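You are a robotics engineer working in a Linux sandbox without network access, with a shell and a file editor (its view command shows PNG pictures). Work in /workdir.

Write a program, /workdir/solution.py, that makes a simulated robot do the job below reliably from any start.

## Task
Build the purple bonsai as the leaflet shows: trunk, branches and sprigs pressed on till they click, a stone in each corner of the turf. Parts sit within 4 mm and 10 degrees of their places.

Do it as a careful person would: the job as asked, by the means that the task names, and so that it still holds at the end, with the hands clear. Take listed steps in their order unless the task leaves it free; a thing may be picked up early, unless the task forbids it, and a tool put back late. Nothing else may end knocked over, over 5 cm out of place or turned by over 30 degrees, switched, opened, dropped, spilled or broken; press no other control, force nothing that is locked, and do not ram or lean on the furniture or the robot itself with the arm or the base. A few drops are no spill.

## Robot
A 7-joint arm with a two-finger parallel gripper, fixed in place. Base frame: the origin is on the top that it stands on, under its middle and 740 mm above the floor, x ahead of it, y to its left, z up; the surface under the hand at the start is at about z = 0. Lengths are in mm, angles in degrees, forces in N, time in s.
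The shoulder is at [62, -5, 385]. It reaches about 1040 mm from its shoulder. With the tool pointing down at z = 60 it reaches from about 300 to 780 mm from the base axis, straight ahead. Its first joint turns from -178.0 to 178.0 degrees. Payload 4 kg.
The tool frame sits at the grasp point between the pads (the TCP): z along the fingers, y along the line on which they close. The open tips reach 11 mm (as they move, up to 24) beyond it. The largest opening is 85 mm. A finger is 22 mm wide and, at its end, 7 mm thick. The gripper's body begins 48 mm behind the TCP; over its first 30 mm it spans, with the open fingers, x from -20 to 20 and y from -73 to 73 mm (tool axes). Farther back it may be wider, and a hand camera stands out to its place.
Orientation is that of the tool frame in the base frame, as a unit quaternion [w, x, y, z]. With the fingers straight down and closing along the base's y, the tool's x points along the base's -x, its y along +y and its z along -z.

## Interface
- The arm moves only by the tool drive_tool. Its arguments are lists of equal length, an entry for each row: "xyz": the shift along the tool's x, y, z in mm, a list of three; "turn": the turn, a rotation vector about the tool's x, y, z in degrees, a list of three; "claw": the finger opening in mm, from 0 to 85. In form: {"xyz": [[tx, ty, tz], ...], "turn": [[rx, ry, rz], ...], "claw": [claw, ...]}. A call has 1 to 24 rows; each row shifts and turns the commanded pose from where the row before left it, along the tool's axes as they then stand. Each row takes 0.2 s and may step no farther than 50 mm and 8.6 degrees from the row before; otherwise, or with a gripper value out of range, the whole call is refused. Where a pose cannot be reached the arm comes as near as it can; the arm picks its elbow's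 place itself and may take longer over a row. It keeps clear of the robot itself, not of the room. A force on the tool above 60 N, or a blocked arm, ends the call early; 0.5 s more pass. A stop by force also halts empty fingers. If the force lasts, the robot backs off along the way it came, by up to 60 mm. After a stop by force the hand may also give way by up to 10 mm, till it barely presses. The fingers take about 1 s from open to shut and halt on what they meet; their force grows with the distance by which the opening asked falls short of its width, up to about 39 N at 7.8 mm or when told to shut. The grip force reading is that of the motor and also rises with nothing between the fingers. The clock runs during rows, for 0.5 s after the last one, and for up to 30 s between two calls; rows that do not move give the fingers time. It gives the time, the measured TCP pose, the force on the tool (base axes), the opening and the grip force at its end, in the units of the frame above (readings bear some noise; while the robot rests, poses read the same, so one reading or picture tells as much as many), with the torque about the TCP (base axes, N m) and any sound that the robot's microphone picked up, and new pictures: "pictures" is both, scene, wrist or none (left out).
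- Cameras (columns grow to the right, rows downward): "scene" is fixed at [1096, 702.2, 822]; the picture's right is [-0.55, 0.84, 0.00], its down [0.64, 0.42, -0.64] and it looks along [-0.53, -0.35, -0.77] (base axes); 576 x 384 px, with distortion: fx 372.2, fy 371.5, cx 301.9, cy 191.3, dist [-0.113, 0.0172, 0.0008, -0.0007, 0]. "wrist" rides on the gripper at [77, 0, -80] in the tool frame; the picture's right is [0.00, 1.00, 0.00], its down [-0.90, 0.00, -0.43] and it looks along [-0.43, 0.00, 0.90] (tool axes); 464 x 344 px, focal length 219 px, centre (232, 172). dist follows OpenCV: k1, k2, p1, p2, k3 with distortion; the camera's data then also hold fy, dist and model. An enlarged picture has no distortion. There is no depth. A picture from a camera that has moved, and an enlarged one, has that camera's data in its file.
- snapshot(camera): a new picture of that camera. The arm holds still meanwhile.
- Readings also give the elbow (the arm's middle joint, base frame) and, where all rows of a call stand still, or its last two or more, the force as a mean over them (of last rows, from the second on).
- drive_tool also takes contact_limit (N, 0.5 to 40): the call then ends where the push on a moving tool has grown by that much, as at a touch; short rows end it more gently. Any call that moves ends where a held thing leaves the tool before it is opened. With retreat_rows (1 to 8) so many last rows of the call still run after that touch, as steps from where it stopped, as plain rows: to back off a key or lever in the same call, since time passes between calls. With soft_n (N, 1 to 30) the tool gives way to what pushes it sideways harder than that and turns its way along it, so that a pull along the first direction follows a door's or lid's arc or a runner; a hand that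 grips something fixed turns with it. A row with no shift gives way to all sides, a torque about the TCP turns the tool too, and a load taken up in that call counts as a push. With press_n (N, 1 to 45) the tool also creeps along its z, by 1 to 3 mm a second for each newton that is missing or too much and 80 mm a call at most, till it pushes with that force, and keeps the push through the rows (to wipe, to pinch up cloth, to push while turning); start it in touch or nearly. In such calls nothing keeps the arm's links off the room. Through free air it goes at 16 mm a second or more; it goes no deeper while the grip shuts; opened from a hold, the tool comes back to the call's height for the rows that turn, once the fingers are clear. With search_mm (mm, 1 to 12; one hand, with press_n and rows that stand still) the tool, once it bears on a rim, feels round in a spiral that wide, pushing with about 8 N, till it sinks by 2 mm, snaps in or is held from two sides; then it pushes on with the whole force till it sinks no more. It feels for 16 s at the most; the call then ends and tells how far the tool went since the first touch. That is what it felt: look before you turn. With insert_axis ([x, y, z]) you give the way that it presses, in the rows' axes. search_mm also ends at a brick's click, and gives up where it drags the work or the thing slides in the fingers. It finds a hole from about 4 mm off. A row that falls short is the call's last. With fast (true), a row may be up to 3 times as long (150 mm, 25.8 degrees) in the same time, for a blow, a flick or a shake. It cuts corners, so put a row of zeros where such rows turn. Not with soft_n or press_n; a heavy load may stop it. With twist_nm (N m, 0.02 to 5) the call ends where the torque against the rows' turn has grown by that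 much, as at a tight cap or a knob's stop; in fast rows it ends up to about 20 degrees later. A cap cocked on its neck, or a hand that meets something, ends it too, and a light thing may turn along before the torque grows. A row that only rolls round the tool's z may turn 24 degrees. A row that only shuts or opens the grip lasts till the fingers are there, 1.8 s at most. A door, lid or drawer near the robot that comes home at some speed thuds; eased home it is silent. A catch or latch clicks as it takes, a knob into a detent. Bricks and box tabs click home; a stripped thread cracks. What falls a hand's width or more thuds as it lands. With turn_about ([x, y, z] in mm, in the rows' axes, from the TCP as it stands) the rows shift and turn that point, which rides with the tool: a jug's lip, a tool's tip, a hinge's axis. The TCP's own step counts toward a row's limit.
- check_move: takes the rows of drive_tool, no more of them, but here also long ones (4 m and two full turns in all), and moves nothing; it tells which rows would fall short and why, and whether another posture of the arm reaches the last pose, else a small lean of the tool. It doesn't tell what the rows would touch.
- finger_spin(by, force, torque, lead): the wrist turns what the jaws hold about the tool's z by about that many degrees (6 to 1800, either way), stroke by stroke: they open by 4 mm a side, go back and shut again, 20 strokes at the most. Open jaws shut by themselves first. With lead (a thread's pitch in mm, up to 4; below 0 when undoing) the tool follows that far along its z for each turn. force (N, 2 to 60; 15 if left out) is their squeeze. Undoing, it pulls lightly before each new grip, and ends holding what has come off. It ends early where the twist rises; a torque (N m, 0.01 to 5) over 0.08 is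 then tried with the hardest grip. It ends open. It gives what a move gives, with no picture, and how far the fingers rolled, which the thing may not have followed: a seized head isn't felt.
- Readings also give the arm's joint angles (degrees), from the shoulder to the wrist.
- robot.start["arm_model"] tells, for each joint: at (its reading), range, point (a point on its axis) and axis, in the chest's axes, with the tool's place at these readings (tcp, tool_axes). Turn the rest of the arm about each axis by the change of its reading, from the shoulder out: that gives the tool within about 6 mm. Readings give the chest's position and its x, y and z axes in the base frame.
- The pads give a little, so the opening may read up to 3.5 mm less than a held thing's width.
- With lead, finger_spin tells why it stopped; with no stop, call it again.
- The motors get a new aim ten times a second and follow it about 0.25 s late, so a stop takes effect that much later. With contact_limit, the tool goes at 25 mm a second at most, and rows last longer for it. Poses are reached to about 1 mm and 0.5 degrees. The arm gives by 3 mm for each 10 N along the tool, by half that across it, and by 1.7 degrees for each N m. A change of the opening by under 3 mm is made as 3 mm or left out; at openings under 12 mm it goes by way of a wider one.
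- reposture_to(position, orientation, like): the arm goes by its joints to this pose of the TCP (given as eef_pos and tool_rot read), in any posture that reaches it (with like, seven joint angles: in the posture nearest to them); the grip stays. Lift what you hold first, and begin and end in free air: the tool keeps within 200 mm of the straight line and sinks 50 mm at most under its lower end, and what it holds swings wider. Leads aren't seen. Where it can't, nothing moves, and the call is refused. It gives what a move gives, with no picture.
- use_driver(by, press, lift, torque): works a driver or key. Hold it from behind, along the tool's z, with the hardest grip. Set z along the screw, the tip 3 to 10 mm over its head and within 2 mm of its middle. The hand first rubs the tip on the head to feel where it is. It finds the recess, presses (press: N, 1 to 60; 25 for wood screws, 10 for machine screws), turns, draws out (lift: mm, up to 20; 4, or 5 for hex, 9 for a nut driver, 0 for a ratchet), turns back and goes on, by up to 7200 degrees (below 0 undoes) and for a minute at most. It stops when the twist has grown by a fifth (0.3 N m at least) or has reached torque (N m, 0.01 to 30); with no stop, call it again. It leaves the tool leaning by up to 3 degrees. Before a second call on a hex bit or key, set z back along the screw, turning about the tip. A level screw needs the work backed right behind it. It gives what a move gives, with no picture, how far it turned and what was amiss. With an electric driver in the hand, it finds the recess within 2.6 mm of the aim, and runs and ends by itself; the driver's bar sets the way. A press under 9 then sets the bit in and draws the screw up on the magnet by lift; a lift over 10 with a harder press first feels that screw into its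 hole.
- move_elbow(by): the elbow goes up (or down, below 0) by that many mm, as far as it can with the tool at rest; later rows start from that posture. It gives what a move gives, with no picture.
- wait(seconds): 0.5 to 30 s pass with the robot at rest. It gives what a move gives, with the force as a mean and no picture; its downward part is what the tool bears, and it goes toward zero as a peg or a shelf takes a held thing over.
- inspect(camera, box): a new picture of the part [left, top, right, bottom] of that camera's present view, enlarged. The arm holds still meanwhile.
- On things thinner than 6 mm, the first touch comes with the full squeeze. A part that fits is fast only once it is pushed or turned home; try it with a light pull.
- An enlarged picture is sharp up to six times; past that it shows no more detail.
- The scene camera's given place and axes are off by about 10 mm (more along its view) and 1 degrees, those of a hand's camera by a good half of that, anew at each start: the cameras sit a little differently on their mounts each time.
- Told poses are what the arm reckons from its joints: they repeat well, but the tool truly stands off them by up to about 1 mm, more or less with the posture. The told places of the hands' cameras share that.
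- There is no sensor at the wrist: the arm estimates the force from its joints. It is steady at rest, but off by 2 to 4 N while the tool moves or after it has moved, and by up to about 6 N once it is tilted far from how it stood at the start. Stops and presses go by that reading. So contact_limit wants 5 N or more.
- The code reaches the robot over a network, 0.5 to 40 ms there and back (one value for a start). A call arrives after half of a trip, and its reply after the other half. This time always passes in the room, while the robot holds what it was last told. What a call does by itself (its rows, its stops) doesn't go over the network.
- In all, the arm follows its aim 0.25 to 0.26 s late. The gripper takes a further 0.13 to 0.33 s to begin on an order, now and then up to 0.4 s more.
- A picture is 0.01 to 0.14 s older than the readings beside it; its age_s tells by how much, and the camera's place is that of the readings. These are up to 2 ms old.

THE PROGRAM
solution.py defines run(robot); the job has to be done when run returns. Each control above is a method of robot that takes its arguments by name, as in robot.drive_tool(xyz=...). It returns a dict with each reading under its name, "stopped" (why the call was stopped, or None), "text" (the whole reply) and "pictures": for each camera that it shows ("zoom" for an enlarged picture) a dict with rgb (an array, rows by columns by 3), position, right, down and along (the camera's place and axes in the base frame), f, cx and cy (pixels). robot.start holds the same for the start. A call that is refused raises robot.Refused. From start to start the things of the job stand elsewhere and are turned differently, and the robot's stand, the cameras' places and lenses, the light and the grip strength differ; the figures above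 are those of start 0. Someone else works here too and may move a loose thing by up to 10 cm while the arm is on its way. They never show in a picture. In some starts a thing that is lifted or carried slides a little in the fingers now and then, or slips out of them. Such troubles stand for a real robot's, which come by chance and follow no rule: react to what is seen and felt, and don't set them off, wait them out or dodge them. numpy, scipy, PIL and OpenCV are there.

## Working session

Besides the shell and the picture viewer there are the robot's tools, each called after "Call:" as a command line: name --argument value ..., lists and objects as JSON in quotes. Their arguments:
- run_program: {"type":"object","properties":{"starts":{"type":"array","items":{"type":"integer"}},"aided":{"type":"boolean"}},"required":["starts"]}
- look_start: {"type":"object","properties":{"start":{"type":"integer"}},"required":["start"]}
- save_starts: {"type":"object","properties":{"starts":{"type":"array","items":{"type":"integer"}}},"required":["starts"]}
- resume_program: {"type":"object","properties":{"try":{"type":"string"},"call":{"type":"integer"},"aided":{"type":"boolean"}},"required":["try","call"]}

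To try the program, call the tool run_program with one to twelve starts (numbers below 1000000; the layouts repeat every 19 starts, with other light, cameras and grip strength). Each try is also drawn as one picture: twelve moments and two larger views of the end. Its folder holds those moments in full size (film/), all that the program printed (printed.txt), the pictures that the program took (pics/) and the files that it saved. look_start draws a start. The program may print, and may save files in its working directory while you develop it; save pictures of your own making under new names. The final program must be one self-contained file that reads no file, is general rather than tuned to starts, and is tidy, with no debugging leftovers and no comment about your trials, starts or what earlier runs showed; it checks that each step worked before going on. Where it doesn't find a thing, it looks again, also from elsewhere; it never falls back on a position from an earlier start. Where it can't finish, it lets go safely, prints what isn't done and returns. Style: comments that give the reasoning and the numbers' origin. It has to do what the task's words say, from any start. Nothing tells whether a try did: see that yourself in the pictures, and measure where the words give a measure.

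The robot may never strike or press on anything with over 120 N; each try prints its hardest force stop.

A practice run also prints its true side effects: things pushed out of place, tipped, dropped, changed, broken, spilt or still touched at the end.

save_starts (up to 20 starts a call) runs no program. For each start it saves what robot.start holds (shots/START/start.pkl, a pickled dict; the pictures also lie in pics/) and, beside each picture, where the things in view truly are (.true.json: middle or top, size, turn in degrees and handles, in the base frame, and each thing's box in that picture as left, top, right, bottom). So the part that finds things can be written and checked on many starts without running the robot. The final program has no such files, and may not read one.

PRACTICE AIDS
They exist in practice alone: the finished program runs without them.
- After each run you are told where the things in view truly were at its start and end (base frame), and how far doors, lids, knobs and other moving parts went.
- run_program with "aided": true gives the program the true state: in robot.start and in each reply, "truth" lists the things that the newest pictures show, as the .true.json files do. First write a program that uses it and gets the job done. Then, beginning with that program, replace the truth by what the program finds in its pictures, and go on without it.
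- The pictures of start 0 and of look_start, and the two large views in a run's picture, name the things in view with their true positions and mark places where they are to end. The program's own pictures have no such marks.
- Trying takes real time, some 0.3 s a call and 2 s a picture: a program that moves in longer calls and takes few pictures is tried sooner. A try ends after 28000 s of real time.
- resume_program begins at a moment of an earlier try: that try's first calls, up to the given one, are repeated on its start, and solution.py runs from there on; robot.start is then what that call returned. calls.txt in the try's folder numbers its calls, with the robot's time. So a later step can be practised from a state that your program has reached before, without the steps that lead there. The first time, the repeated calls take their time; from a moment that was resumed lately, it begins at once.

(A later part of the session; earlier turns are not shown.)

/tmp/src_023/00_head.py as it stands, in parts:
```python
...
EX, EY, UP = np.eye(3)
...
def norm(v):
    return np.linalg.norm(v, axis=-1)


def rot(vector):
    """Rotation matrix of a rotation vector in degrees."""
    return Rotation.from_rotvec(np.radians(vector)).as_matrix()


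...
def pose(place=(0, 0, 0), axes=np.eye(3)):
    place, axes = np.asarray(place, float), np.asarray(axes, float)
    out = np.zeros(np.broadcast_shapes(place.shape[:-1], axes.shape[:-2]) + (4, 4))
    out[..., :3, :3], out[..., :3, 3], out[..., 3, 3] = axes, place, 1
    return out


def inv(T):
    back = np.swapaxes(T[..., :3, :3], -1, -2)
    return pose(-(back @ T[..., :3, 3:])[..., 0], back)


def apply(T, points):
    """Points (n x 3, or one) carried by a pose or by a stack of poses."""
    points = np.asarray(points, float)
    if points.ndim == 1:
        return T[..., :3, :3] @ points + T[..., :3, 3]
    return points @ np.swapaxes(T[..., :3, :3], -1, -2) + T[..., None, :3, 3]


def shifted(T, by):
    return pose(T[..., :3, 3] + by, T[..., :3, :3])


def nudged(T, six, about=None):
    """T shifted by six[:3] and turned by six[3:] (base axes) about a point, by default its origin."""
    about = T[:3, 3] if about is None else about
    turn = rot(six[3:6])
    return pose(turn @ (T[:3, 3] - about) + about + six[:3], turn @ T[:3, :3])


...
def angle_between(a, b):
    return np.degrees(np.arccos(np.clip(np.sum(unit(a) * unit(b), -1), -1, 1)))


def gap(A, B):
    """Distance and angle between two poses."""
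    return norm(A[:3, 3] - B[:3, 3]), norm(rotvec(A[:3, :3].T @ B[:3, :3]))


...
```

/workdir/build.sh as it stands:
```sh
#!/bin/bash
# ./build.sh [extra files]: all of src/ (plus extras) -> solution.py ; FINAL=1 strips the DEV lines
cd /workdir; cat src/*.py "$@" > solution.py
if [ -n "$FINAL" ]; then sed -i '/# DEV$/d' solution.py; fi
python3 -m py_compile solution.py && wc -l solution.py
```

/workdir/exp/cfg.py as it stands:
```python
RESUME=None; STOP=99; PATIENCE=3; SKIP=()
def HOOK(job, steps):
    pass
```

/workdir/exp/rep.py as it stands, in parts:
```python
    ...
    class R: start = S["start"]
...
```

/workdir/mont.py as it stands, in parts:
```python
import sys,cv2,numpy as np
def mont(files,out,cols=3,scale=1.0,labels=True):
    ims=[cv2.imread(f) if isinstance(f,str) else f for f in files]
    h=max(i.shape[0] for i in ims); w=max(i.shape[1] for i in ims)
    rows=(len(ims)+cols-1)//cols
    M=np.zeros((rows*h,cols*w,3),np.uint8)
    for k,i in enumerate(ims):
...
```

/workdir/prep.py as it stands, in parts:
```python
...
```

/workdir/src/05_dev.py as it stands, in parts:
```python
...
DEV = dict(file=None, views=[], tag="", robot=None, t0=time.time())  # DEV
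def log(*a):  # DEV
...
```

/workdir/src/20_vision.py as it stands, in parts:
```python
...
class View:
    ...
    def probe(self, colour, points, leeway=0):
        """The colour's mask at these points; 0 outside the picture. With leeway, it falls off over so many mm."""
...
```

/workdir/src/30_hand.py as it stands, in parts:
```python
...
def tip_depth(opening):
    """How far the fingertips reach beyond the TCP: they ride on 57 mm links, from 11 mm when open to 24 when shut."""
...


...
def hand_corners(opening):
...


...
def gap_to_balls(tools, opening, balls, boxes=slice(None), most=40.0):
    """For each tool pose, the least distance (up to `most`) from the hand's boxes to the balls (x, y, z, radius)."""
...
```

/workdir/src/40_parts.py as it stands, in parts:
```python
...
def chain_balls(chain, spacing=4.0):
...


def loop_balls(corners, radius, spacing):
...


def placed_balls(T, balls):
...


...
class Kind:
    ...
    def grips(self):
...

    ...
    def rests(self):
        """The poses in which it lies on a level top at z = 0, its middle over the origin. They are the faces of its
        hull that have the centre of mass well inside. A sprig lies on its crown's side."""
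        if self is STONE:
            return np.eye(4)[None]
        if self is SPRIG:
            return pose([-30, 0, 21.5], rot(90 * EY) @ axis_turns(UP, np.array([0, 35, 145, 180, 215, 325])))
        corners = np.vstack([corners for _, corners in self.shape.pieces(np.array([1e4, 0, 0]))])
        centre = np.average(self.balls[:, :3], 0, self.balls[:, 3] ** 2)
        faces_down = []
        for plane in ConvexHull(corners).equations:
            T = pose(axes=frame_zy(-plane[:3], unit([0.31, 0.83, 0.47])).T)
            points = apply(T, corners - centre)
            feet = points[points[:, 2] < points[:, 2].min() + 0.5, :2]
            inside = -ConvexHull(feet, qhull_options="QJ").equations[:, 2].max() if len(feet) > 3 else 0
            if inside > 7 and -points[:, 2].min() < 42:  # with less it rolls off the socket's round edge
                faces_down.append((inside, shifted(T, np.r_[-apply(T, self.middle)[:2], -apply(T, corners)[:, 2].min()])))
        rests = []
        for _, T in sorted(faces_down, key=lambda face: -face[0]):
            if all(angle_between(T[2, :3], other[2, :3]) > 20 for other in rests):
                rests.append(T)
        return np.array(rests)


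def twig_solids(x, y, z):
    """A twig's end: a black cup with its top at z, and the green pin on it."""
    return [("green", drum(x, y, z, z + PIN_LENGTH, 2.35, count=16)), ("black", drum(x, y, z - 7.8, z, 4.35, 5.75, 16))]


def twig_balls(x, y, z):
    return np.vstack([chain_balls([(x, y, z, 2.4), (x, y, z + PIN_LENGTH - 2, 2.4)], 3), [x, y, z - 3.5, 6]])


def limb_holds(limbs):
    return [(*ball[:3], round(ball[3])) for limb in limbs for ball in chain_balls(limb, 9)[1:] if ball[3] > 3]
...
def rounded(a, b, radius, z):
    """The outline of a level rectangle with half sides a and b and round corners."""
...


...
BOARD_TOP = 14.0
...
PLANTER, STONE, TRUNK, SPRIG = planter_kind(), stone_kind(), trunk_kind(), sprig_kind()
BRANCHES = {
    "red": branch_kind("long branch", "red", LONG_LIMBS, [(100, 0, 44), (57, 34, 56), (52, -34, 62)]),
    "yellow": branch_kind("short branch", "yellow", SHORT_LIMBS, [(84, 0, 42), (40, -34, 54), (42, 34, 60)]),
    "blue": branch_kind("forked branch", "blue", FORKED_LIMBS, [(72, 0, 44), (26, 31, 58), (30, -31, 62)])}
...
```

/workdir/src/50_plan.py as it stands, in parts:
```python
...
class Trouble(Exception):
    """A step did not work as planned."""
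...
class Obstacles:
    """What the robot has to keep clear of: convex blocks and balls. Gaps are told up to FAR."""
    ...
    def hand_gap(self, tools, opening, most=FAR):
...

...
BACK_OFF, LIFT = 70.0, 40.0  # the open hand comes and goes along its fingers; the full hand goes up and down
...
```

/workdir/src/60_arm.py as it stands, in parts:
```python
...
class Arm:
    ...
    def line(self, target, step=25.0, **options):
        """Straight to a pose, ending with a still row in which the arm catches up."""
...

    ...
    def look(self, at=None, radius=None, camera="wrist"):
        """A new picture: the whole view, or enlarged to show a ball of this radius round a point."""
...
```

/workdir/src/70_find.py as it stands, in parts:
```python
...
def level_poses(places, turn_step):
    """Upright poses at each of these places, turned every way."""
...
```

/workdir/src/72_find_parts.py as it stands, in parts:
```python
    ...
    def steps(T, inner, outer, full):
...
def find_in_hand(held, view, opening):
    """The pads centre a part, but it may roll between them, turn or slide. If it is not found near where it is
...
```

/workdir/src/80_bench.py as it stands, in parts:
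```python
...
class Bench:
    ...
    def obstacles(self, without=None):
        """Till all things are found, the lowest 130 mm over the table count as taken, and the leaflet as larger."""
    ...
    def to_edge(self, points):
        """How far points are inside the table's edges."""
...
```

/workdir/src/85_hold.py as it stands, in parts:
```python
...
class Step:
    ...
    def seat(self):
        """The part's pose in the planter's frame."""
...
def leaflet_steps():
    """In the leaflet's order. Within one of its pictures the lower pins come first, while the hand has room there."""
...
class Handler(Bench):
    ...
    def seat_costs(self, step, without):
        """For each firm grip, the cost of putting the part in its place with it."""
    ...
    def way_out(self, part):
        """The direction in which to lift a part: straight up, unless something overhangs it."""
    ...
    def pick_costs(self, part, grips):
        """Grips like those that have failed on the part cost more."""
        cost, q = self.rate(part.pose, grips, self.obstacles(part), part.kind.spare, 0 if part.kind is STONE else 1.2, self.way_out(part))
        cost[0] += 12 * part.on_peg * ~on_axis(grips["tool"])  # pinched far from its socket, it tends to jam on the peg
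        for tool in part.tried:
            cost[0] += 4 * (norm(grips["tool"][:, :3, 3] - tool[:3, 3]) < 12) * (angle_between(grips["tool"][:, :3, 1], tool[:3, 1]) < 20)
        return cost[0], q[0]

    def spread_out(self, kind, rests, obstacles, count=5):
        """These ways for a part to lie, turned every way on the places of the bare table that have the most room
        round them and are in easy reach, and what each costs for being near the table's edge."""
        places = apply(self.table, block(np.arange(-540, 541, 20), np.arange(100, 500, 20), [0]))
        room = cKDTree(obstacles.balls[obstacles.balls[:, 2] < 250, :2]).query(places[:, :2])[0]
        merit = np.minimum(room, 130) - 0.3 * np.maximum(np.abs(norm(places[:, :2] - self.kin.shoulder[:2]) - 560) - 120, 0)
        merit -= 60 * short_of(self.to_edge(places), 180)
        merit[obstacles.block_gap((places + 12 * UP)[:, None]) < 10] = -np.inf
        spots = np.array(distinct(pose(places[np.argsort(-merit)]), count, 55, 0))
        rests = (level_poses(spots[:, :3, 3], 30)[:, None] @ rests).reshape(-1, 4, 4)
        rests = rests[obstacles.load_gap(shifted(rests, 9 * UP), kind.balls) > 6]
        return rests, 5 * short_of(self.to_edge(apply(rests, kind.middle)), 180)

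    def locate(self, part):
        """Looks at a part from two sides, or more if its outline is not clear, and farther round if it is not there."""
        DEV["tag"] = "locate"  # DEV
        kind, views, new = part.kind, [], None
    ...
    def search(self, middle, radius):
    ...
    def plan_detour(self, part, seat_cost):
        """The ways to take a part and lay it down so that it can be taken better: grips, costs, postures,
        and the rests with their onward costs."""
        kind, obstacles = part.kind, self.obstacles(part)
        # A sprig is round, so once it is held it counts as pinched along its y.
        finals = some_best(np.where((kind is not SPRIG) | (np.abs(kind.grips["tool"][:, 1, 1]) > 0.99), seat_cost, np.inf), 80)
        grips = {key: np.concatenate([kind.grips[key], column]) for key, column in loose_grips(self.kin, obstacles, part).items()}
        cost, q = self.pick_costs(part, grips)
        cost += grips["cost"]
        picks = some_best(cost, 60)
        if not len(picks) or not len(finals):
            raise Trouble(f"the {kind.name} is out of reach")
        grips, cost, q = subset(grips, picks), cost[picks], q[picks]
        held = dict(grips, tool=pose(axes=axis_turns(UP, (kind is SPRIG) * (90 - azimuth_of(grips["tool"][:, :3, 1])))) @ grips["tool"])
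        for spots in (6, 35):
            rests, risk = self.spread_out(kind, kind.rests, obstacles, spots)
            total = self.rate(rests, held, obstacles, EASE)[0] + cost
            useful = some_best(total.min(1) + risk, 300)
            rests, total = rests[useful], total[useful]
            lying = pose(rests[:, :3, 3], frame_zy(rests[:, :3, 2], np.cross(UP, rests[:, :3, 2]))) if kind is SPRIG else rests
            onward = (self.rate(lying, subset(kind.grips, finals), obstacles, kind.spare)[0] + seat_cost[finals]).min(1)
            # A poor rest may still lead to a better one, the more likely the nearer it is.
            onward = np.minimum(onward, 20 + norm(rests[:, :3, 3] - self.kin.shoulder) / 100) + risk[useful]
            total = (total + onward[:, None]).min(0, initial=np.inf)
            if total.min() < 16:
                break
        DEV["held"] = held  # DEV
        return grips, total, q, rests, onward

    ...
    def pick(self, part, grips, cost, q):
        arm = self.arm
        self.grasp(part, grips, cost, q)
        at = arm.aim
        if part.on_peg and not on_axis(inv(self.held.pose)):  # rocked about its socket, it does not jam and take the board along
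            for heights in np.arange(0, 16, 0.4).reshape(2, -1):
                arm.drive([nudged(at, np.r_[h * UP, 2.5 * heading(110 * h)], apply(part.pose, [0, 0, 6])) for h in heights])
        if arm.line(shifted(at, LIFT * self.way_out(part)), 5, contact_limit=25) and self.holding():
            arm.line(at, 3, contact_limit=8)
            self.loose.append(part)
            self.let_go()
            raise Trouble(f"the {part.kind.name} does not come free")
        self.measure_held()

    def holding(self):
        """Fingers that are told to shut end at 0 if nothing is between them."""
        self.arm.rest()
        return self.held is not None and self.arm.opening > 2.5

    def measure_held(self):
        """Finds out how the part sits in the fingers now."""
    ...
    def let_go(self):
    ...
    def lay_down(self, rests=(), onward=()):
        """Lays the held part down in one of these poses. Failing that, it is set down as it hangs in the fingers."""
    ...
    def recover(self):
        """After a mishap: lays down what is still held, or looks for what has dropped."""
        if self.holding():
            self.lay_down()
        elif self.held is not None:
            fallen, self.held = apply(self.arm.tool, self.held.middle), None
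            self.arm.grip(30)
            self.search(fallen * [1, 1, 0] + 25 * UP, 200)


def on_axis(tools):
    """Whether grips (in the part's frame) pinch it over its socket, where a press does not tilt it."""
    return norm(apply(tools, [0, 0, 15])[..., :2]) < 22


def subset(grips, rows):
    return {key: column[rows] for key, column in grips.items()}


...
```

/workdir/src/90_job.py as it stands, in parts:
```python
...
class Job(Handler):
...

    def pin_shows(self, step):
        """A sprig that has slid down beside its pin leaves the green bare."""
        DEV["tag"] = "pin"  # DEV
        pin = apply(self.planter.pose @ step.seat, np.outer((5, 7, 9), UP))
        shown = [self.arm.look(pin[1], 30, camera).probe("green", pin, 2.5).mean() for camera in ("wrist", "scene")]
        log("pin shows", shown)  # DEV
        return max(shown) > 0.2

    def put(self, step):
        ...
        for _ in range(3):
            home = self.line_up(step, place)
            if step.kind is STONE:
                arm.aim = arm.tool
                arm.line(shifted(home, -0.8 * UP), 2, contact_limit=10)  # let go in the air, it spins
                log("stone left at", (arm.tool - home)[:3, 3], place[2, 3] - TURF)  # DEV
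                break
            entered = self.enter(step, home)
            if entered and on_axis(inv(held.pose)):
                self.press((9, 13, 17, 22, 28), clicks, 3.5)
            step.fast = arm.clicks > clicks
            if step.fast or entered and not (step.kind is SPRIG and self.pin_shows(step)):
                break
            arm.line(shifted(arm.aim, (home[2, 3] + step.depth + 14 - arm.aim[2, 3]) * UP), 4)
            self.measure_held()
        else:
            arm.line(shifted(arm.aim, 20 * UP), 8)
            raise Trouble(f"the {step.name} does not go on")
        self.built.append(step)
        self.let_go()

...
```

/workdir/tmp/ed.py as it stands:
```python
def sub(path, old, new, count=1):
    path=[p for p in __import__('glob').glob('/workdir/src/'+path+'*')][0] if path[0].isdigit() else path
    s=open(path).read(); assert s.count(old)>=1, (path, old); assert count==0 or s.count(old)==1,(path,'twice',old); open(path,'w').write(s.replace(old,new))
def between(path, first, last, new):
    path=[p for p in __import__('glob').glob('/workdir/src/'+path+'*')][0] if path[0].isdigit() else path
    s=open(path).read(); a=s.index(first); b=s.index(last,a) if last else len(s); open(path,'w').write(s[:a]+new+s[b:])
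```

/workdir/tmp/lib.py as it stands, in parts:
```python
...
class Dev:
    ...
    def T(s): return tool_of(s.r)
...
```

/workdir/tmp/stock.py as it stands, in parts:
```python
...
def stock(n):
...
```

```bash
cd /workdir && cat > tmp/w5.py <<'E'
import sys; sys.path.insert(0,'/workdir/tmp')
from stock import *
n=int(sys.argv[1]); i=int(sys.argv[2])
job=stock(n); steps=leaflet_steps()
for s in steps[:i]:
    job.built.append(s); job.loose.remove([p for p in job.loose if p.kind is s.kind][0])
step=steps[i]; part=[p for p in job.loose if p.kind is step.kind][0]; g=step.kind.grips
sc=job.seat_costs(step,part); ob=job.obstacles(part)
print('leaflet in planter',apply(inv(job.planter.pose),job.leaflet[:3,3]))
pad=apply(g['tool'],[0,0,15]); seat=job.planter.pose@step.seat
hg=np.array([min(ob.hand_gap((seat@T)[None],w+5,8)[0],ob.hand_gap((seat@T@pose([0,0,-30]))[None],w+5,8)[0]) for T,w in zip(g['tool'],g['width'])])
# at rests, free table only
tab=Obstacles(ob.blocks[:1],np.array([[5000,0,0,1.]]))
low=np.array([[apply(R@T,hand_corners(w+12))[:,2].min() for T,w in zip(g['tool'],g['width'])] for R in step.kind.rests])
print('grips',len(sc),'hand free at seat',(hg>1.2).sum(),'seat ok',np.isfinite(sc).sum(),'rest ok',(low>1.2).sum(1),[round(float(angle_between(R[:3,2],UP))) for R in step.kind.rests])
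for k in np.nonzero((hg>1.2)&((low>-1).any(0)|np.isfinite(sc)))[0][:45]:
    print(pad[k].round(),g['width'][k],'z',g['tool'][k,:3,2].round(1),'x',g['tool'][k,:3,0].round(1),'gap %.1f seat %.1f'%(hg[k],sc[k]),low[:,k].round())
E
python tmp/w5.py 0 7
```

```text
leaflet in planter [-13.64 205.93   0.55]
grips 618 hand free at seat 80 seat ok 24 rest ok [ 17  22 300 216] [58, 57, 128, 91]
[-1.  0. 18.] 21.0 z [ 0.3  0.  -1. ] x [-1.   0.  -0.3] gap 8.0 seat 1.2 [  -8.   -7. -223. -117.]
[-1. -0. 18.] 21.0 z [ 0.2  0.1 -1. ] x [-0.9 -0.2 -0.3] gap 8.0 seat 1.2 [  -6.  -11. -227.  -97.]
[ 1.  0. 12.] 21.0 z [ 0.3  0.  -1. ] x [-1.   0.  -0.3] gap 3.0 seat 2.5 [ -13.  -11. -217. -115.]
[ 1.  0. 12.] 21.0 z [ 0.2  0.1 -1. ] x [-0.9 -0.2 -0.3] gap 2.0 seat 2.5 [ -11.  -15. -221.  -96.]
[-1.  0. 18.] 21.0 z [ 0.3 -0.  -1. ] x [ 1.  -0.   0.3] gap 8.0 seat 1.0 [  -8.   -7. -223.  -95.]
[-1. -0. 18.] 21.0 z [ 0.2  0.1 -1. ] x [0.9 0.2 0.3] gap 8.0 seat 1.0 [  -6.  -11. -227.  -79.]
[ 1. -0. 12.] 21.0 z [ 0.3 -0.  -1. ] x [ 1.  -0.   0.3] gap 3.0 seat 2.3 [ -13.  -11. -217.  -94.]
[ 1.  0. 12.] 21.0 z [ 0.2  0.1 -1. ] x [0.9 0.2 0.3] gap 2.0 seat 2.3 [ -11.  -15. -221.  -78.]
[32. -7. 34.] 15.0 z [-0.7  0.7 -0.1] x [-0.7 -0.7  0.2] gap 1.4 seat inf [   4. -204.  -12.   25.]
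[32. -7. 34.] 15.0 z [-0.7  0.7 -0.1] x [ 0.7  0.7 -0.2] gap 1.4 seat inf [ -31. -204.    2.   25.]
[38. -8. 32.] 15.0 z [-0.4  0.9  0.1] x [-0.9 -0.5  0.1] gap 8.0 seat inf [  -1. -240.  -21.   28.]
[40. -7. 33.] 12.0 z [-0.7  0.7 -0.3] x [-0.7 -0.6  0.5] gap 8.0 seat inf [   7. -176.  -21.   29.]
[40. -7. 33.] 12.0 z [-0.7  0.7 -0.3] x [ 0.7  0.6 -0.5] gap 8.0 seat inf [ -28. -176.   11.   29.]
[38.  3. 31.] 12.0 z [-0.5 -0.8  0.1] x [ 0.8 -0.5 -0.1] gap 8.0 seat inf [-239.  -28.   10.  -63.]
[38.  3. 32.] 12.0 z [-0.6 -0.8 -0.1] x [ 0.8 -0.5 -0.2] gap 8.0 seat inf [-207.  -21.    3.  -58.]
[38. -8. 32.] 15.0 z [-0.4  0.9  0.1] x [ 0.9  0.5 -0.1] gap 8.0 seat inf [  -7. -240.    3.   28.]
[45. -5. 32.] 12.0 z [-0.4  0.7 -0.6] x [-0.9 -0.2  0.3] gap 8.0 seat inf [  -0. -115.  -77.   25.]
[45. -6. 30.] 12.0 z [-0.3  1.   0. ] x [-1.  -0.3  0.1] gap 7.0 seat inf [  -4. -244.  -35.   31.]
[45. -6. 29.] 12.0 z [-0.2  0.9  0.3] x [-1.  -0.3  0.1] gap 4.0 seat inf [ -14. -261.  -20.   28.]
[47. -7. 31.] 12.0 z [-0.5  0.8 -0.1] x [-0.8 -0.5  0.3] gap 8.0 seat inf [  -1. -215.  -22.   35.]
[47. -8. 29.] 12.0 z [-0.5  0.9  0.1] x [-0.9 -0.5  0.1] gap 8.0 seat inf [  -5. -246.   -6.   35.]
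[50. -1. 34.] 15.0 z [-0.8 -0.  -0.6] x [-0.6 -0.   0.8] gap 8.0 seat inf [-47. -48. -30.  16.]
[50. -1. 34.] 15.0 z [-0.8 -0.  -0.6] x [ 0.6  0.  -0.8] gap 8.0 seat inf [-61. -64.  14.  16.]
[47.  3. 29.] 12.0 z [-0.5 -0.9  0.1] x [ 0.9 -0.5 -0.1] gap 8.0 seat inf [-243.  -26.   17.  -72.]
[47. -7. 31.] 12.0 z [-0.5  0.8 -0.1] x [ 0.8  0.5 -0.3] gap 8.0 seat inf [ -12. -215.   10.   35.]
[47. -8. 29.] 12.0 z [-0.5  0.9  0.1] x [ 0.9  0.5 -0.1] gap 4.5 seat inf [ -19. -246.   16.   35.]
[45.  1. 29.] 12.0 z [-0.2 -0.9  0.3] x [ 1.  -0.2 -0.1] gap 8.0 seat inf [-258.  -20.   11. -132.]
[45.  1. 30.] 12.0 z [-0.3 -1.   0. ] x [ 1.  -0.3 -0.1] gap 8.0 seat inf [-241.   -9.    3. -132.]
[45. -5. 32.] 12.0 z [-0.4  0.7 -0.6] x [ 0.9  0.2 -0.3] gap 8.0 seat inf [  -0. -116.  -37.   25.]
[45. -6. 30.] 12.0 z [-0.3  1.   0. ] x [ 1.   0.3 -0.1] gap 8.0 seat inf [  -4. -244.    2.   31.]
[45. -6. 29.] 12.0 z [-0.2  0.9  0.3] x [ 1.   0.3 -0.1] gap 8.0 seat inf [ -14. -261.   10.   28.]
[44. -4. 29.] 12.0 z [0.  1.  0.3] x [ 1.   0.  -0.2] gap 8.0 seat inf [  -7. -251.   -8.   25.]
[54. -2. 30.] 12.0 z [-0.2 -0.  -1. ] x [-1.  -0.1  0.2] gap 8.0 seat 5.4 [ -26.  -30. -115.  -22.]
[55. -2. 32.] 12.0 z [-0.4 -0.  -0.9] x [-0.9 -0.1  0.4] gap 8.0 seat 5.5 [-33. -37. -81.   0.]
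[57. -2. 33.] 12.0 z [-0.7 -0.  -0.8] x [-0.8 -0.1  0.7] gap 8.0 seat inf [-42. -44. -48.  10.]
[57. -0. 33.] 15.0 z [-0.7  0.2 -0.7] x [-0.7 -0.2  0.6] gap 8.0 seat inf [-28. -56. -47.  23.]
[60. -2. 33.] 12.0 z [-0.8 -0.1 -0.6] x [-0.6 -0.1  0.8] gap 8.0 seat inf [-52. -52. -19.  19.]
[60. -0. 33.] 15.0 z [-0.8  0.1 -0.5] x [-0.5 -0.2  0.8] gap 8.0 seat inf [-39. -65. -17.  29.]
[60. -2. 33.] 15.0 z [-0.8 -0.2 -0.5] x [-0.6  0.1  0.8] gap 8.0 seat inf [-75. -39. -19.  10.]
[60. -2. 33.] 15.0 z [-0.8 -0.2 -0.5] x [ 0.6 -0.1 -0.8] gap 8.0 seat inf [-95. -56.  25.  10.]
[60. -2. 33.] 12.0 z [-0.8 -0.1 -0.6] x [ 0.6  0.1 -0.8] gap 8.0 seat inf [-75. -62.  25.  19.]
[60. -0. 33.] 15.0 z [-0.8  0.1 -0.5] x [ 0.5  0.2 -0.8] gap 4.6 seat inf [-68. -77.  26.  29.]
[57. -2. 33.] 15.0 z [-0.6 -0.3 -0.7] x [ 0.8 -0.1 -0.6] gap 8.0 seat inf [-70. -30.  -4.  -0.]
[57. -2. 33.] 12.0 z [-0.7 -0.  -0.8] x [ 0.8  0.1 -0.7] gap 8.0 seat inf [-50. -44.  -4.  10.]
[57. -0. 33.] 15.0 z [-0.7  0.2 -0.7] x [ 0.7  0.2 -0.6] gap 8.0 seat inf [-43. -59.  -3.  23.]
```

```bash
cd /workdir && grep -h "laid down\|stock \[('forke\|stock \[('short\|stock \[('long\|=====.*branch" runs/02[345]*/log.txt | grep -v sprig | sed -e 's/.*laid down.*tilt/L/; s/.*stock \[(.\(.\).*, \([0-9]*\))\].*/\1\2/; s/.*=====.*/|/' | tr '\n' ' ' | cut -c1-1500; cat > tmp/w6.py <<'E'
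import sys; sys.path.insert(0,'/workdir/tmp')
from stock import *
n=int(sys.argv[1]); i=int(sys.argv[2])
job=stock(n); steps=leaflet_steps()
for s in steps[:i]:
    job.built.append(s); job.loose.remove([p for p in job.loose if p.kind is s.kind][0])
step=steps[i]; kind=step.kind; part=[p for p in job.loose if p.kind is kind][0]; g=kind.grips
sc=job.seat_costs(step,part); pad=apply(g['tool'],[0,0,15])
for k in np.nonzero(np.isfinite(sc)&on_axis(g['tool']))[0]:
    T=g['tool'][k]; w=g['width'][k]; out=[]
    for R in kind.rests[:2]:
      for mu in (0,10,20):
        best=None
        for s in (-1,1):
            P=T@pose([0,0,tip_depth(w)-6])@pose(axes=rot(s*mu*EX))@pose([0,0,6-tip_depth(w)])
            c=apply(R@P,hand_corners(w+12))[:,2]; gp=min(gap_to_balls((P@pose([0,0,-b]))[None],w+12,kind.balls,most=5)[0] for b in (0,15,30,50))
            if best is None or c.min()>best[0]: best=(c.min(),c.argmin()//8,gp)
        out.append('%3.0f(%d) g%.1f'%best)
    print(pad[k].round(),w,T[:3,2].round(1),T[0,0].round(1),'%.1f'%sc[k],' | '.join(out))
E
echo; python tmp/w6.py 0 7;  python tmp/w6.py 0 6; python tmp/w6.py 0 5
```

```text
s69  218 laid down at [ 0.3 -0.3  2.8] [471.3 393.8   0. ] [0. 0. 1.]  257 laid down at [0.9 1.3 2. ] [471.3 393.8   0. ] [0. 0. 1.]  283 laid down at [-0.3  0.2  1.1] [471.3 393.8   0. ] [0. 0. 1.]  319 laid down at [-0.2  0.2  1.9] [471.3 393.9   0.1] [-0. -0.  1.]  342 laid down at [0.5 0.  1.1] [471.3 393.8   0. ] [0. 0. 1.]  362 laid down at [-0.3 -0.4  2.1] [471.3 393.8   0. ] [0. 0. 1.]  380 laid down at [-0.2 -0.3  1.3] [471.3 393.8   0. ] [0. 0. 1.]  401 laid down at [-0.1  0.   1.1] [471.3 393.8   0. ] [0. 0. 1.]  423 laid down at [ 0.5 -0.1  1.2] [471.3 393.8   0. ] [0. 0. 1.]  443 laid down at [0.1 0.2 1.3] [471.3 393.8   0. ] [0. 0. 1.]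  462 laid down at [0.5 0.4 1.2] [471.3 393.8   0. ] [0. 0. 1.]  482 laid down at [-0.3 -0.   1.6] [471.3 393.8   0. ] [0. 0. 1.]  501 laid down at [ 0.2 -0.1  2.2] [471.3 393.8   0. ] [0. 0. 1.]  519 laid down at [ 0.1 -0.8  2. ] [471.3 393.8   0. ] [0. 0. 1.]  539 laid down at [0.6 0.3 2.6] [471.3 393.8   0. ] [0. 0. 1.]  561 laid down at [ 0.3 -0.3  2.3] [471.3 393.8   0. ] [0. 0. 1.]  591 laid down at [ 0.1 -0.2  2.5] [471.3 393.8   0. ] [0. 0. 1.]  619 laid down at [-0.1 -0.5  1. ] [471.3 393.8   0. ] [0. 0. 1.]  655 laid down at [-0.   0.3  1.3] [471.3 393.8   0. ] [0. 0. 1.]  677 laid down at [-0.2 -0.1  1.2] [471.3 393.8   0. ] [0. 0. 1.]  711 laid down at [-0.1 -0.3  1.3] [471.3 393.8   0. ] [0. 0. 1.] | l2  865 laid down at [24.  20.2 70.3] [623.8  55.3   2.9] [0.  0.3 1. ] l13  904 laid down at [ 7.6  0.6 63.1] [579.3  9

[-1.  0. 18.] 21.0 [ 0.3  0.  -1. ] -1.0 1.2  -8(8) g5.0 |  -4(0) g5.0 |  -2(0) g3.0 |  -7(9) g5.0 |  -4(1) g5.0 |  -1(1) g3.0
[-1. -0. 18.] 21.0 [ 0.2  0.1 -1. ] -0.9 1.2  -6(0) g5.0 |  -4(0) g4.0 |  -1(0) g3.0 | -11(9) g5.0 |  -4(1) g4.0 |  -2(1) g2.0
[ 1.  0. 12.] 21.0 [ 0.3  0.  -1. ] -1.0 2.5 -13(8) g5.0 |  -8(0) g4.0 |  -6(0) g2.0 | -11(9) g5.0 |  -8(1) g4.0 |  -5(1) g2.0
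[ 1.  0. 12.] 21.0 [ 0.2  0.1 -1. ] -0.9 2.5 -11(0) g3.0 |  -8(0) g2.0 |  -6(0) g1.0 | -15(9) g3.0 |  -8(1) g3.0 |  -5(1) g0.0
[-1.  0. 18.] 21.0 [ 0.3 -0.  -1. ] 1.0 1.0  -8(9) g5.0 |  -4(1) g5.0 |  -2(1) g3.0 |  -7(8) g5.0 |  -4(0) g5.0 |  -1(0) g3.0
[-1. -0. 18.] 21.0 [ 0.2  0.1 -1. ] 0.9 1.0  -6(1) g5.0 |  -4(1) g4.0 |  -1(1) g3.0 | -11(8) g5.0 |  -4(0) g4.0 |  -2(0) g2.0
[ 1. -0. 12.] 21.0 [ 0.3 -0.  -1. ] 1.0 2.3 -13(9) g5.0 |  -8(1) g4.0 |  -6(1) g2.0 | -11(8) g5.0 |  -8(0) g4.0 |  -5(0) g2.0
[ 1.  0. 12.] 21.0 [ 0.2  0.1 -1. ] 0.9 2.3 -11(1) g3.0 |  -8(1) g2.0 |  -6(1) g1.0 | -15(8) g3.0 |  -8(0) g3.0 |  -5(0) g0.0
[ 1. -0. 18.] 21.0 [-0.3  0.  -1. ] 1.0 1.4 -166(12) g3.0 | -166(12) g3.0 | -160(12) g2.0 | -13(9) g3.0 |  -5(1) g3.0 |  -3(1) g3.0
[-1.  0. 12.] 21.0 [-0.3  0.  -1. ] 1.0 2.7 -163(12) g3.0 | -162(12) g2.0 | -156(12) g0.0 | -16(9) g3.0 |  -9(1) g3.0 |  -7(1) g1.0
[ 0.  0. 18.] 21.0 [ 0.  0. -1.] -1.0 1.1 -213(12) g5.0 | -213(12) g4.0 | -206(12) g3.0 |  -6(0) g5.0 |  -4(0) g5.0 |  -1(0) g3.0
[ 0.  0. 18.] 21.0 [ 0.  0. -1.] -1.0 1.1 -216(12) g5.0 | -211(12) g4.0 | -201(12) g3.0 |  -6(0) g5.0 |  -3(0) g4.0 |  -1(0) g3.0
[ 0.  0. 18.] 21.0 [ 0.  0. -1.] 1.0 2.2 -218(12) g5.0 | -210(12) g4.0 | -195(12) g3.0 |  -4(1) g5.0 |  -2(1) g4.0 |   0(1) g2.0
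[ 0.  0. 18.] 21.0 [ 0.  0. -1.] 1.0 1.2 -213(12) g5.0 | -213(12) g4.0 | -206(12) g3.0 |  -6(1) g5.0 |  -4(1) g5.0 |  -1(1) g3.0
[ 0.  0. 18.] 21.0 [ 0.  0. -1.] 1.0 1.5 -216(12) g5.0 | -211(12) g4.0 | -201(12) g3.0 |  -6(1) g5.0 |  -3(1) g4.0 |  -1(1) g3.0
[ 0.  0. 18.] 21.0 [ 0.  0. -1.] -1.0 2.1 -218(12) g5.0 | -210(12) g4.0 | -195(12) g3.0 |  -4(0) g5.0 |  -2(0) g4.0 |   0(0) g2.0
[ 0.  0. 11.] 21.0 [ 0.  0. -1.] -1.0 1.7 -208(12) g5.0 | -207(12) g3.0 | -201(12) g0.0 | -10(0) g5.0 |  -8(0) g4.0 |  -5(0) g2.0
[ 0.  0. 11.] 21.0 [ 0.  0. -1.] -1.0 1.7 -210(12) g4.0 | -206(12) g3.0 | -196(12) g2.0 | -10(0) g4.0 |  -8(0) g3.0 |  -5(0) g2.0
[ 0.  0. 11.] 21.0 [ 0.  0. -1.] 1.0 1.8 -213(12) g5.0 | -205(12) g3.0 | -190(12) g0.0 |  -9(1) g5.0 |  -7(1) g3.0 |  -4(1) g0.0
[ 0.  0. 11.] 21.0 [ 0.  0. -1.] 1.0 1.8 -208(12) g5.0 | -207(12) g3.0 | -201(12) g0.0 | -10(1) g5.0 |  -8(1) g4.0 |  -5(1) g2.0
[ 0.  0. 11.] 21.0 [ 0.  0. -1.] 1.0 2.1 -210(12) g4.0 | -206(12) g3.0 | -196(12) g2.0 | -10(1) g4.0 |  -8(1) g3.0 |  -5(1) g2.0
[ 0.  0. 11.] 21.0 [ 0.  0. -1.] -1.0 1.7 -213(12) g5.0 | -205(12) g3.0 | -190(12) g0.0 |  -9(0) g5.0 |  -7(0) g3.0 |  -4(0) g0.0
[ 1.  0. 18.] 21.0 [-0.3  0.  -1. ] -1.0 1.2 -166(12) g3.0 | -166(12) g3.0 | -163(15) g2.0 | -13(8) g3.0 |  -5(0) g3.0 |  -3(0) g3.0
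[-1.  0. 12.] 21.0 [-0.3  0.  -1. ] -1.0 2.6 -163(12) g3.0 | -162(12) g2.0 | -159(15) g0.0 | -16(8) g3.0 |  -9(0) g3.0 |  -7(0) g1.0
[18.  4. 37.] 15.0 [ 0.5 -0.4 -0.7] -0.9 5.1 -248(12) g3.0 | -231(12) g3.0 | -207(12) g3.0 | -29(8) g3.0 | -16(8) g0.0 |  -3(8) g-2.0
[18.  4. 37.] 15.0 [ 0.5 -0.4 -0.7] 0.9 7.1 -248(12) g3.0 | -231(12) g3.0 | -207(12) g3.0 | -29(9) g3.0 | -16(9) g0.0 |  -3(9) g-2.0
[ 1. -0. 18.] 21.0 [-0.3  0.  -1. ] 1.0 1.2 -187(12) g5.0 | -183(12) g5.0 | -174(12) g3.0 | -13(8) g5.0 |  -5(0) g5.0 |  -3(0) g1.0
[-1.  0. 12.] 21.0 [-0.3  0.  -1. ] 1.0 2.5 -183(12) g4.0 | -179(12) g1.0 | -170(12) g0.0 | -17(8) g4.0 |  -9(0) g4.0 |  -7(0) g0.0
[ 1.  0. 18.] 21.0 [-0.3  0.  -1. ] -1.0 1.3 -187(12) g5.0 | -183(12) g5.0 | -174(12) g3.0 | -13(9) g5.0 |  -5(1) g5.0 |  -3(1) g1.0
[18. -1. 38.] 15.0 [-0. -0. -1.] -1.0 4.5 -233(12) g5.0 | -229(12) g5.0 | -218(12) g5.0 |   1(9) g5.0 |   6(1) g5.0 |   8(1) g2.0
[18. -2. 38.] 12.0 [-0.   0.2 -1. ] -1.0 4.7 -224(12) g4.0 | -209(12) g3.0 | -187(12) g1.0 | -18(9) g4.0 |  -5(9) g4.0 |   6(1) g3.0
[18. -3. 37.] 15.0 [-0.1  0.5 -0.9] -1.0 4.3 -199(12) g3.0 | -173(12) g2.0 | -145(15) g0.0 | -34(9) g3.0 | -23(9) g3.0 | -10(9) g4.0
[18.  1. 37.] 15.0 [-0.  -0.3 -1. ] -1.0 4.7 -233(12) g4.0 | -229(12) g2.0 | -219(12) g0.0 |   6(1) g4.0 |   9(1) g2.0 |  12(1) g0.0
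[18.  1. 37.] 15.0 [-0.  -0.3 -1. ] 1.0 6.5 -233(12) g4.0 | -229(12) g2.0 | -219(12) g0.0 |   6(0) g4.0 |   9(0) g2.0 |  12(0) g0.0
[18. -1. 38.] 15.0 [-0. -0. -1.] 1.0 6.4 -233(12) g5.0 | -229(12) g5.0 | -218(12) g5.0 |   1(8) g5.0 |   6(0) g5.0 |   8(0) g2.0
[18. -2. 38.] 12.0 [-0.   0.2 -1. ] 1.0 6.3 -224(12) g4.0 | -209(12) g3.0 | -187(12) g1.0 | -18(8) g4.0 |  -5(8) g4.0 |   6(0) g3.0
[18. -3. 37.] 15.0 [-0.1  0.5 -0.9] 1.0 6.4 -199(12) g3.0 | -173(12) g2.0 | -143(12) g0.0 | -34(8) g3.0 | -23(8) g3.0 | -10(8) g4.0
```

```bash
cd /workdir && cat > tmp/e1.py <<'E'
from ed import *
sub('40','''        return np.array(rests)

''','''        return np.array(rests)

    @cached_property
    def propped(self):
        """On a bare top a branch rolls over. With its main limb on a board's edge it stands on its socket, leaning by
        under 10 degrees. This is that pose, with the origin under the point that bears on the board."""
        for lean in np.arange(0, 15, 0.25):
            T = nudged(np.eye(4), [0, 0, 0, 0, lean, 0], 10.4 * EX)
            x, y, z, radius = min(placed_balls(T, chain_balls(self.shape.limbs[0])), key=lambda ball: ball[2] - ball[3])
            if z - radius < BOARD_TOP:
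                return shifted(T, [-x, -y, 0])

''')
sub('85','''        rests = (level_poses(spots[:, :3, 3], 30)[:, None] @ rests).reshape(-1, 4, 4)
''','''        rests = (level_poses(spots[:, :3, 3], 30)[:, None] @ rests).reshape(-1, 4, 4)
        if kind in BRANCHES.values() and propped:
            for board in self.boards:
                edge = loop_balls(rounded(*(board.kind.core[-1, :2] - 18), 1, 0), 0, 45)[:, :3]
                rests = np.vstack([rests, board.pose @ level_poses(edge, 30) @ kind.propped])
            rests = rests[self.to_edge(rests[:, :3, 3]) > 70]
''')
sub('85','''    def spread_out(self, kind, rests, obstacles, count=5):
        """These ways for a part to lie, turned every way on the places of the bare table that have the most room
        round them and are in easy reach, and what each costs for being near the table's edge."""''','''    def spread_out(self, kind, rests, obstacles, count=5, propped=False):
        """These ways for a part to lie, turned every way on the places of the bare table that have the most room
        round them and are in easy reach, and what each costs for being near the table's edge. A branch may also be
        propped up all round the boards."""''')
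sub('85','''self.spread_out(kind, kind.rests, obstacles, spots)''','''self.spread_out(kind, kind.rests, obstacles, spots, part.failures < 4)''')
sub('85','''        cost[0] += 12 * part.on_peg * ~on_axis(grips["tool"])  # pinched far from its socket, it tends to jam on the peg''',
'''        cost[0] += part.on_peg * np.maximum(off_axis(grips["tool"]) - 10, 0) / 4  # pinched far from its socket, it tends to jam''')
sub('85','''if part.on_peg and not on_axis(inv(self.held.pose)):''','''if part.on_peg and off_axis(inv(self.held.pose)) > 14:''')
between('85','def on_axis','def subset','''def off_axis(tools):
    """How far from the socket's axis grips (in the part's frame) pinch it."""
    return norm(apply(tools, [0, 0, 15])[..., :2])


''')
sub('90','''if entered and on_axis(inv(held.pose)):''','''if entered and off_axis(inv(held.pose)) < 14 + 8 * (step.kind is TRUNK):  # else a press would tilt it''')
E
cd tmp && python e1.py; cd ..; python - <<'E'
from dev import *
for k in BRANCHES.values(): print(k.propped[:3,3],angle_between(k.propped[:3,2],UP))
g=TRUNK.grips; print(np.histogram(off_axis(g['tool']),[0,8,10,12,14,16,18,22,30,60]))
g=SPRIG.grips; print(np.histogram(off_axis(g['tool']),[0,8,10,12,14,16,18,22,30,60]))
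E
(R=5,7 python tmp/t16.py 0 1 2 3 4 6 > tmp/o1.txt 2>&1 &  R=5,7 python tmp/t16.py 9 10 12 16 18 > tmp/o2.txt 2>&1; wait; cat tmp/o1.txt tmp/o2.txt)
```

```text
[-90.1    0.7    1.13] 6.249999999999981
[-75.06   1.01   0.91] 4.999999999999919
[-65.22   0.61   1.58] 8.749999999999975
(array([406, 242, 172, 110,  94,   0,   0,   0, 651]), array([ 0,  8, 10, 12, 14, 16, 18, 22, 30, 60]))
(array([816,   0,   0,   0,   0,   0,   0,   0,   0]), array([ 0,  8, 10, 12, 14, 16, 18, 22, 30, 60]))
0 st st st st tr lo[66:R7]2 sh2 fo[74:R6]2
1 st st st st tr lo[63:R5]2 sh[4:R7]2 fo[64:R6]2
2 st st st st tr lo[70:R6]2 sh19(R17) fo[64:R4]2
3 st st st st tr lo[65:R4]2 sh8 fo[25:R6]2
4 st st st st tr lo10(R8) sh2 fo[72:R5]2
6 st st st st tr lo[61:R5]2 sh[63:R7]3 fo[61:R4]2
9 st st st st tr lo[61:R6]3 sh[64:R6]2 fo[72:R3]2
10 st st st st tr lo5 sh[87:R6]2 fo[69:R7]2
12 st st st st tr lo[65:R7]2 sh[22:R10]2 fo[67:R6]2
16 st st st st tr lo[60:R6]2 sh[62:R8]2 fo2
18 st st st st tr lo[69:R6]4 sh[67:R8]3 fo[66:R6]2
```

```bash
cd /workdir && cat > tmp/e1.py <<'E'
from ed import *
sub('90','''if entered and off_axis(inv(held.pose)) < 14 + 8 * (step.kind is TRUNK):  # else a press would tilt it''','''if entered and off_axis(inv(held.pose)) < 16.5:  # as by the trunk's stem; from farther out a press would tilt it''')
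between('85','''        if arm.line(shifted(at, LIFT * self.way_out(part)), 5, contact_limit=25)''','''    def holding''','''        try:
            if arm.line(shifted(at, LIFT * self.way_out(part)), 5, contact_limit=25) and self.holding():
                raise Trouble(f"the {part.kind.name} does not come free")
            self.measure_held()
        except Trouble:
            if self.holding():  # what is badly held is not carried about
                arm.line(at, 3, contact_limit=8)
                self.loose.append(part)
                self.let_go()
            raise

''')
sub('85','''        if self.holding():
            self.lay_down()
        elif self.held is not None:''','''        if self.holding():
            self.arm.line(shifted(self.arm.tool, 25 * UP), 4, contact_limit=15)  # it may still be on a peg
            self.lay_down()
        elif self.held is not None:''')
between('90','    def pin_shows','    def put','''    def sits(self, step):
        """Whether the held part, which has not clicked, is on its peg. The hand sinks just as far if a branch tips in
        the fingers, or if a sprig slides down beside its pin and leaves the green bare."""
        DEV["tag"] = "sits"  # DEV
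        arm, held, seat = self.arm, self.held, self.planter.pose @ step.seat
        if step.kind is SPRIG:
            pin = apply(seat, np.outer((5, 7, 9), UP))
            shown = [arm.look(pin[1], 30, camera).probe("green", pin, 2.5).mean() for camera in ("wrist", "scene")]
            log("pin shows", shown)  # DEV
            return max(shown) < 0.2
        found = find_in_hand(held, arm.look(apply(arm.tool, held.middle), held.kind.reach + 12), arm.opening)
        log("sits", found, "%.1f %.1f" % gap(arm.tool @ held.pose, seat))  # DEV
        return not found or np.all(np.less(gap(arm.tool @ held.pose, seat), (step.depth - 3, 12)))

''')
sub('90','''            if step.fast or entered and not (step.kind is SPRIG and self.pin_shows(step)):''','''            if step.fast or entered and self.sits(step):''')
sub('90','''            arm.line(shifted(arm.aim, 20 * UP), 8)
            raise Trouble(f"the {step.name} does not go on")''','''            raise Trouble(f"the {step.name} does not go on")''')
E
cd tmp && python e1.py; cd ..
PAT=6 ./prep.py - -
```

```text
2522 solution.py
```

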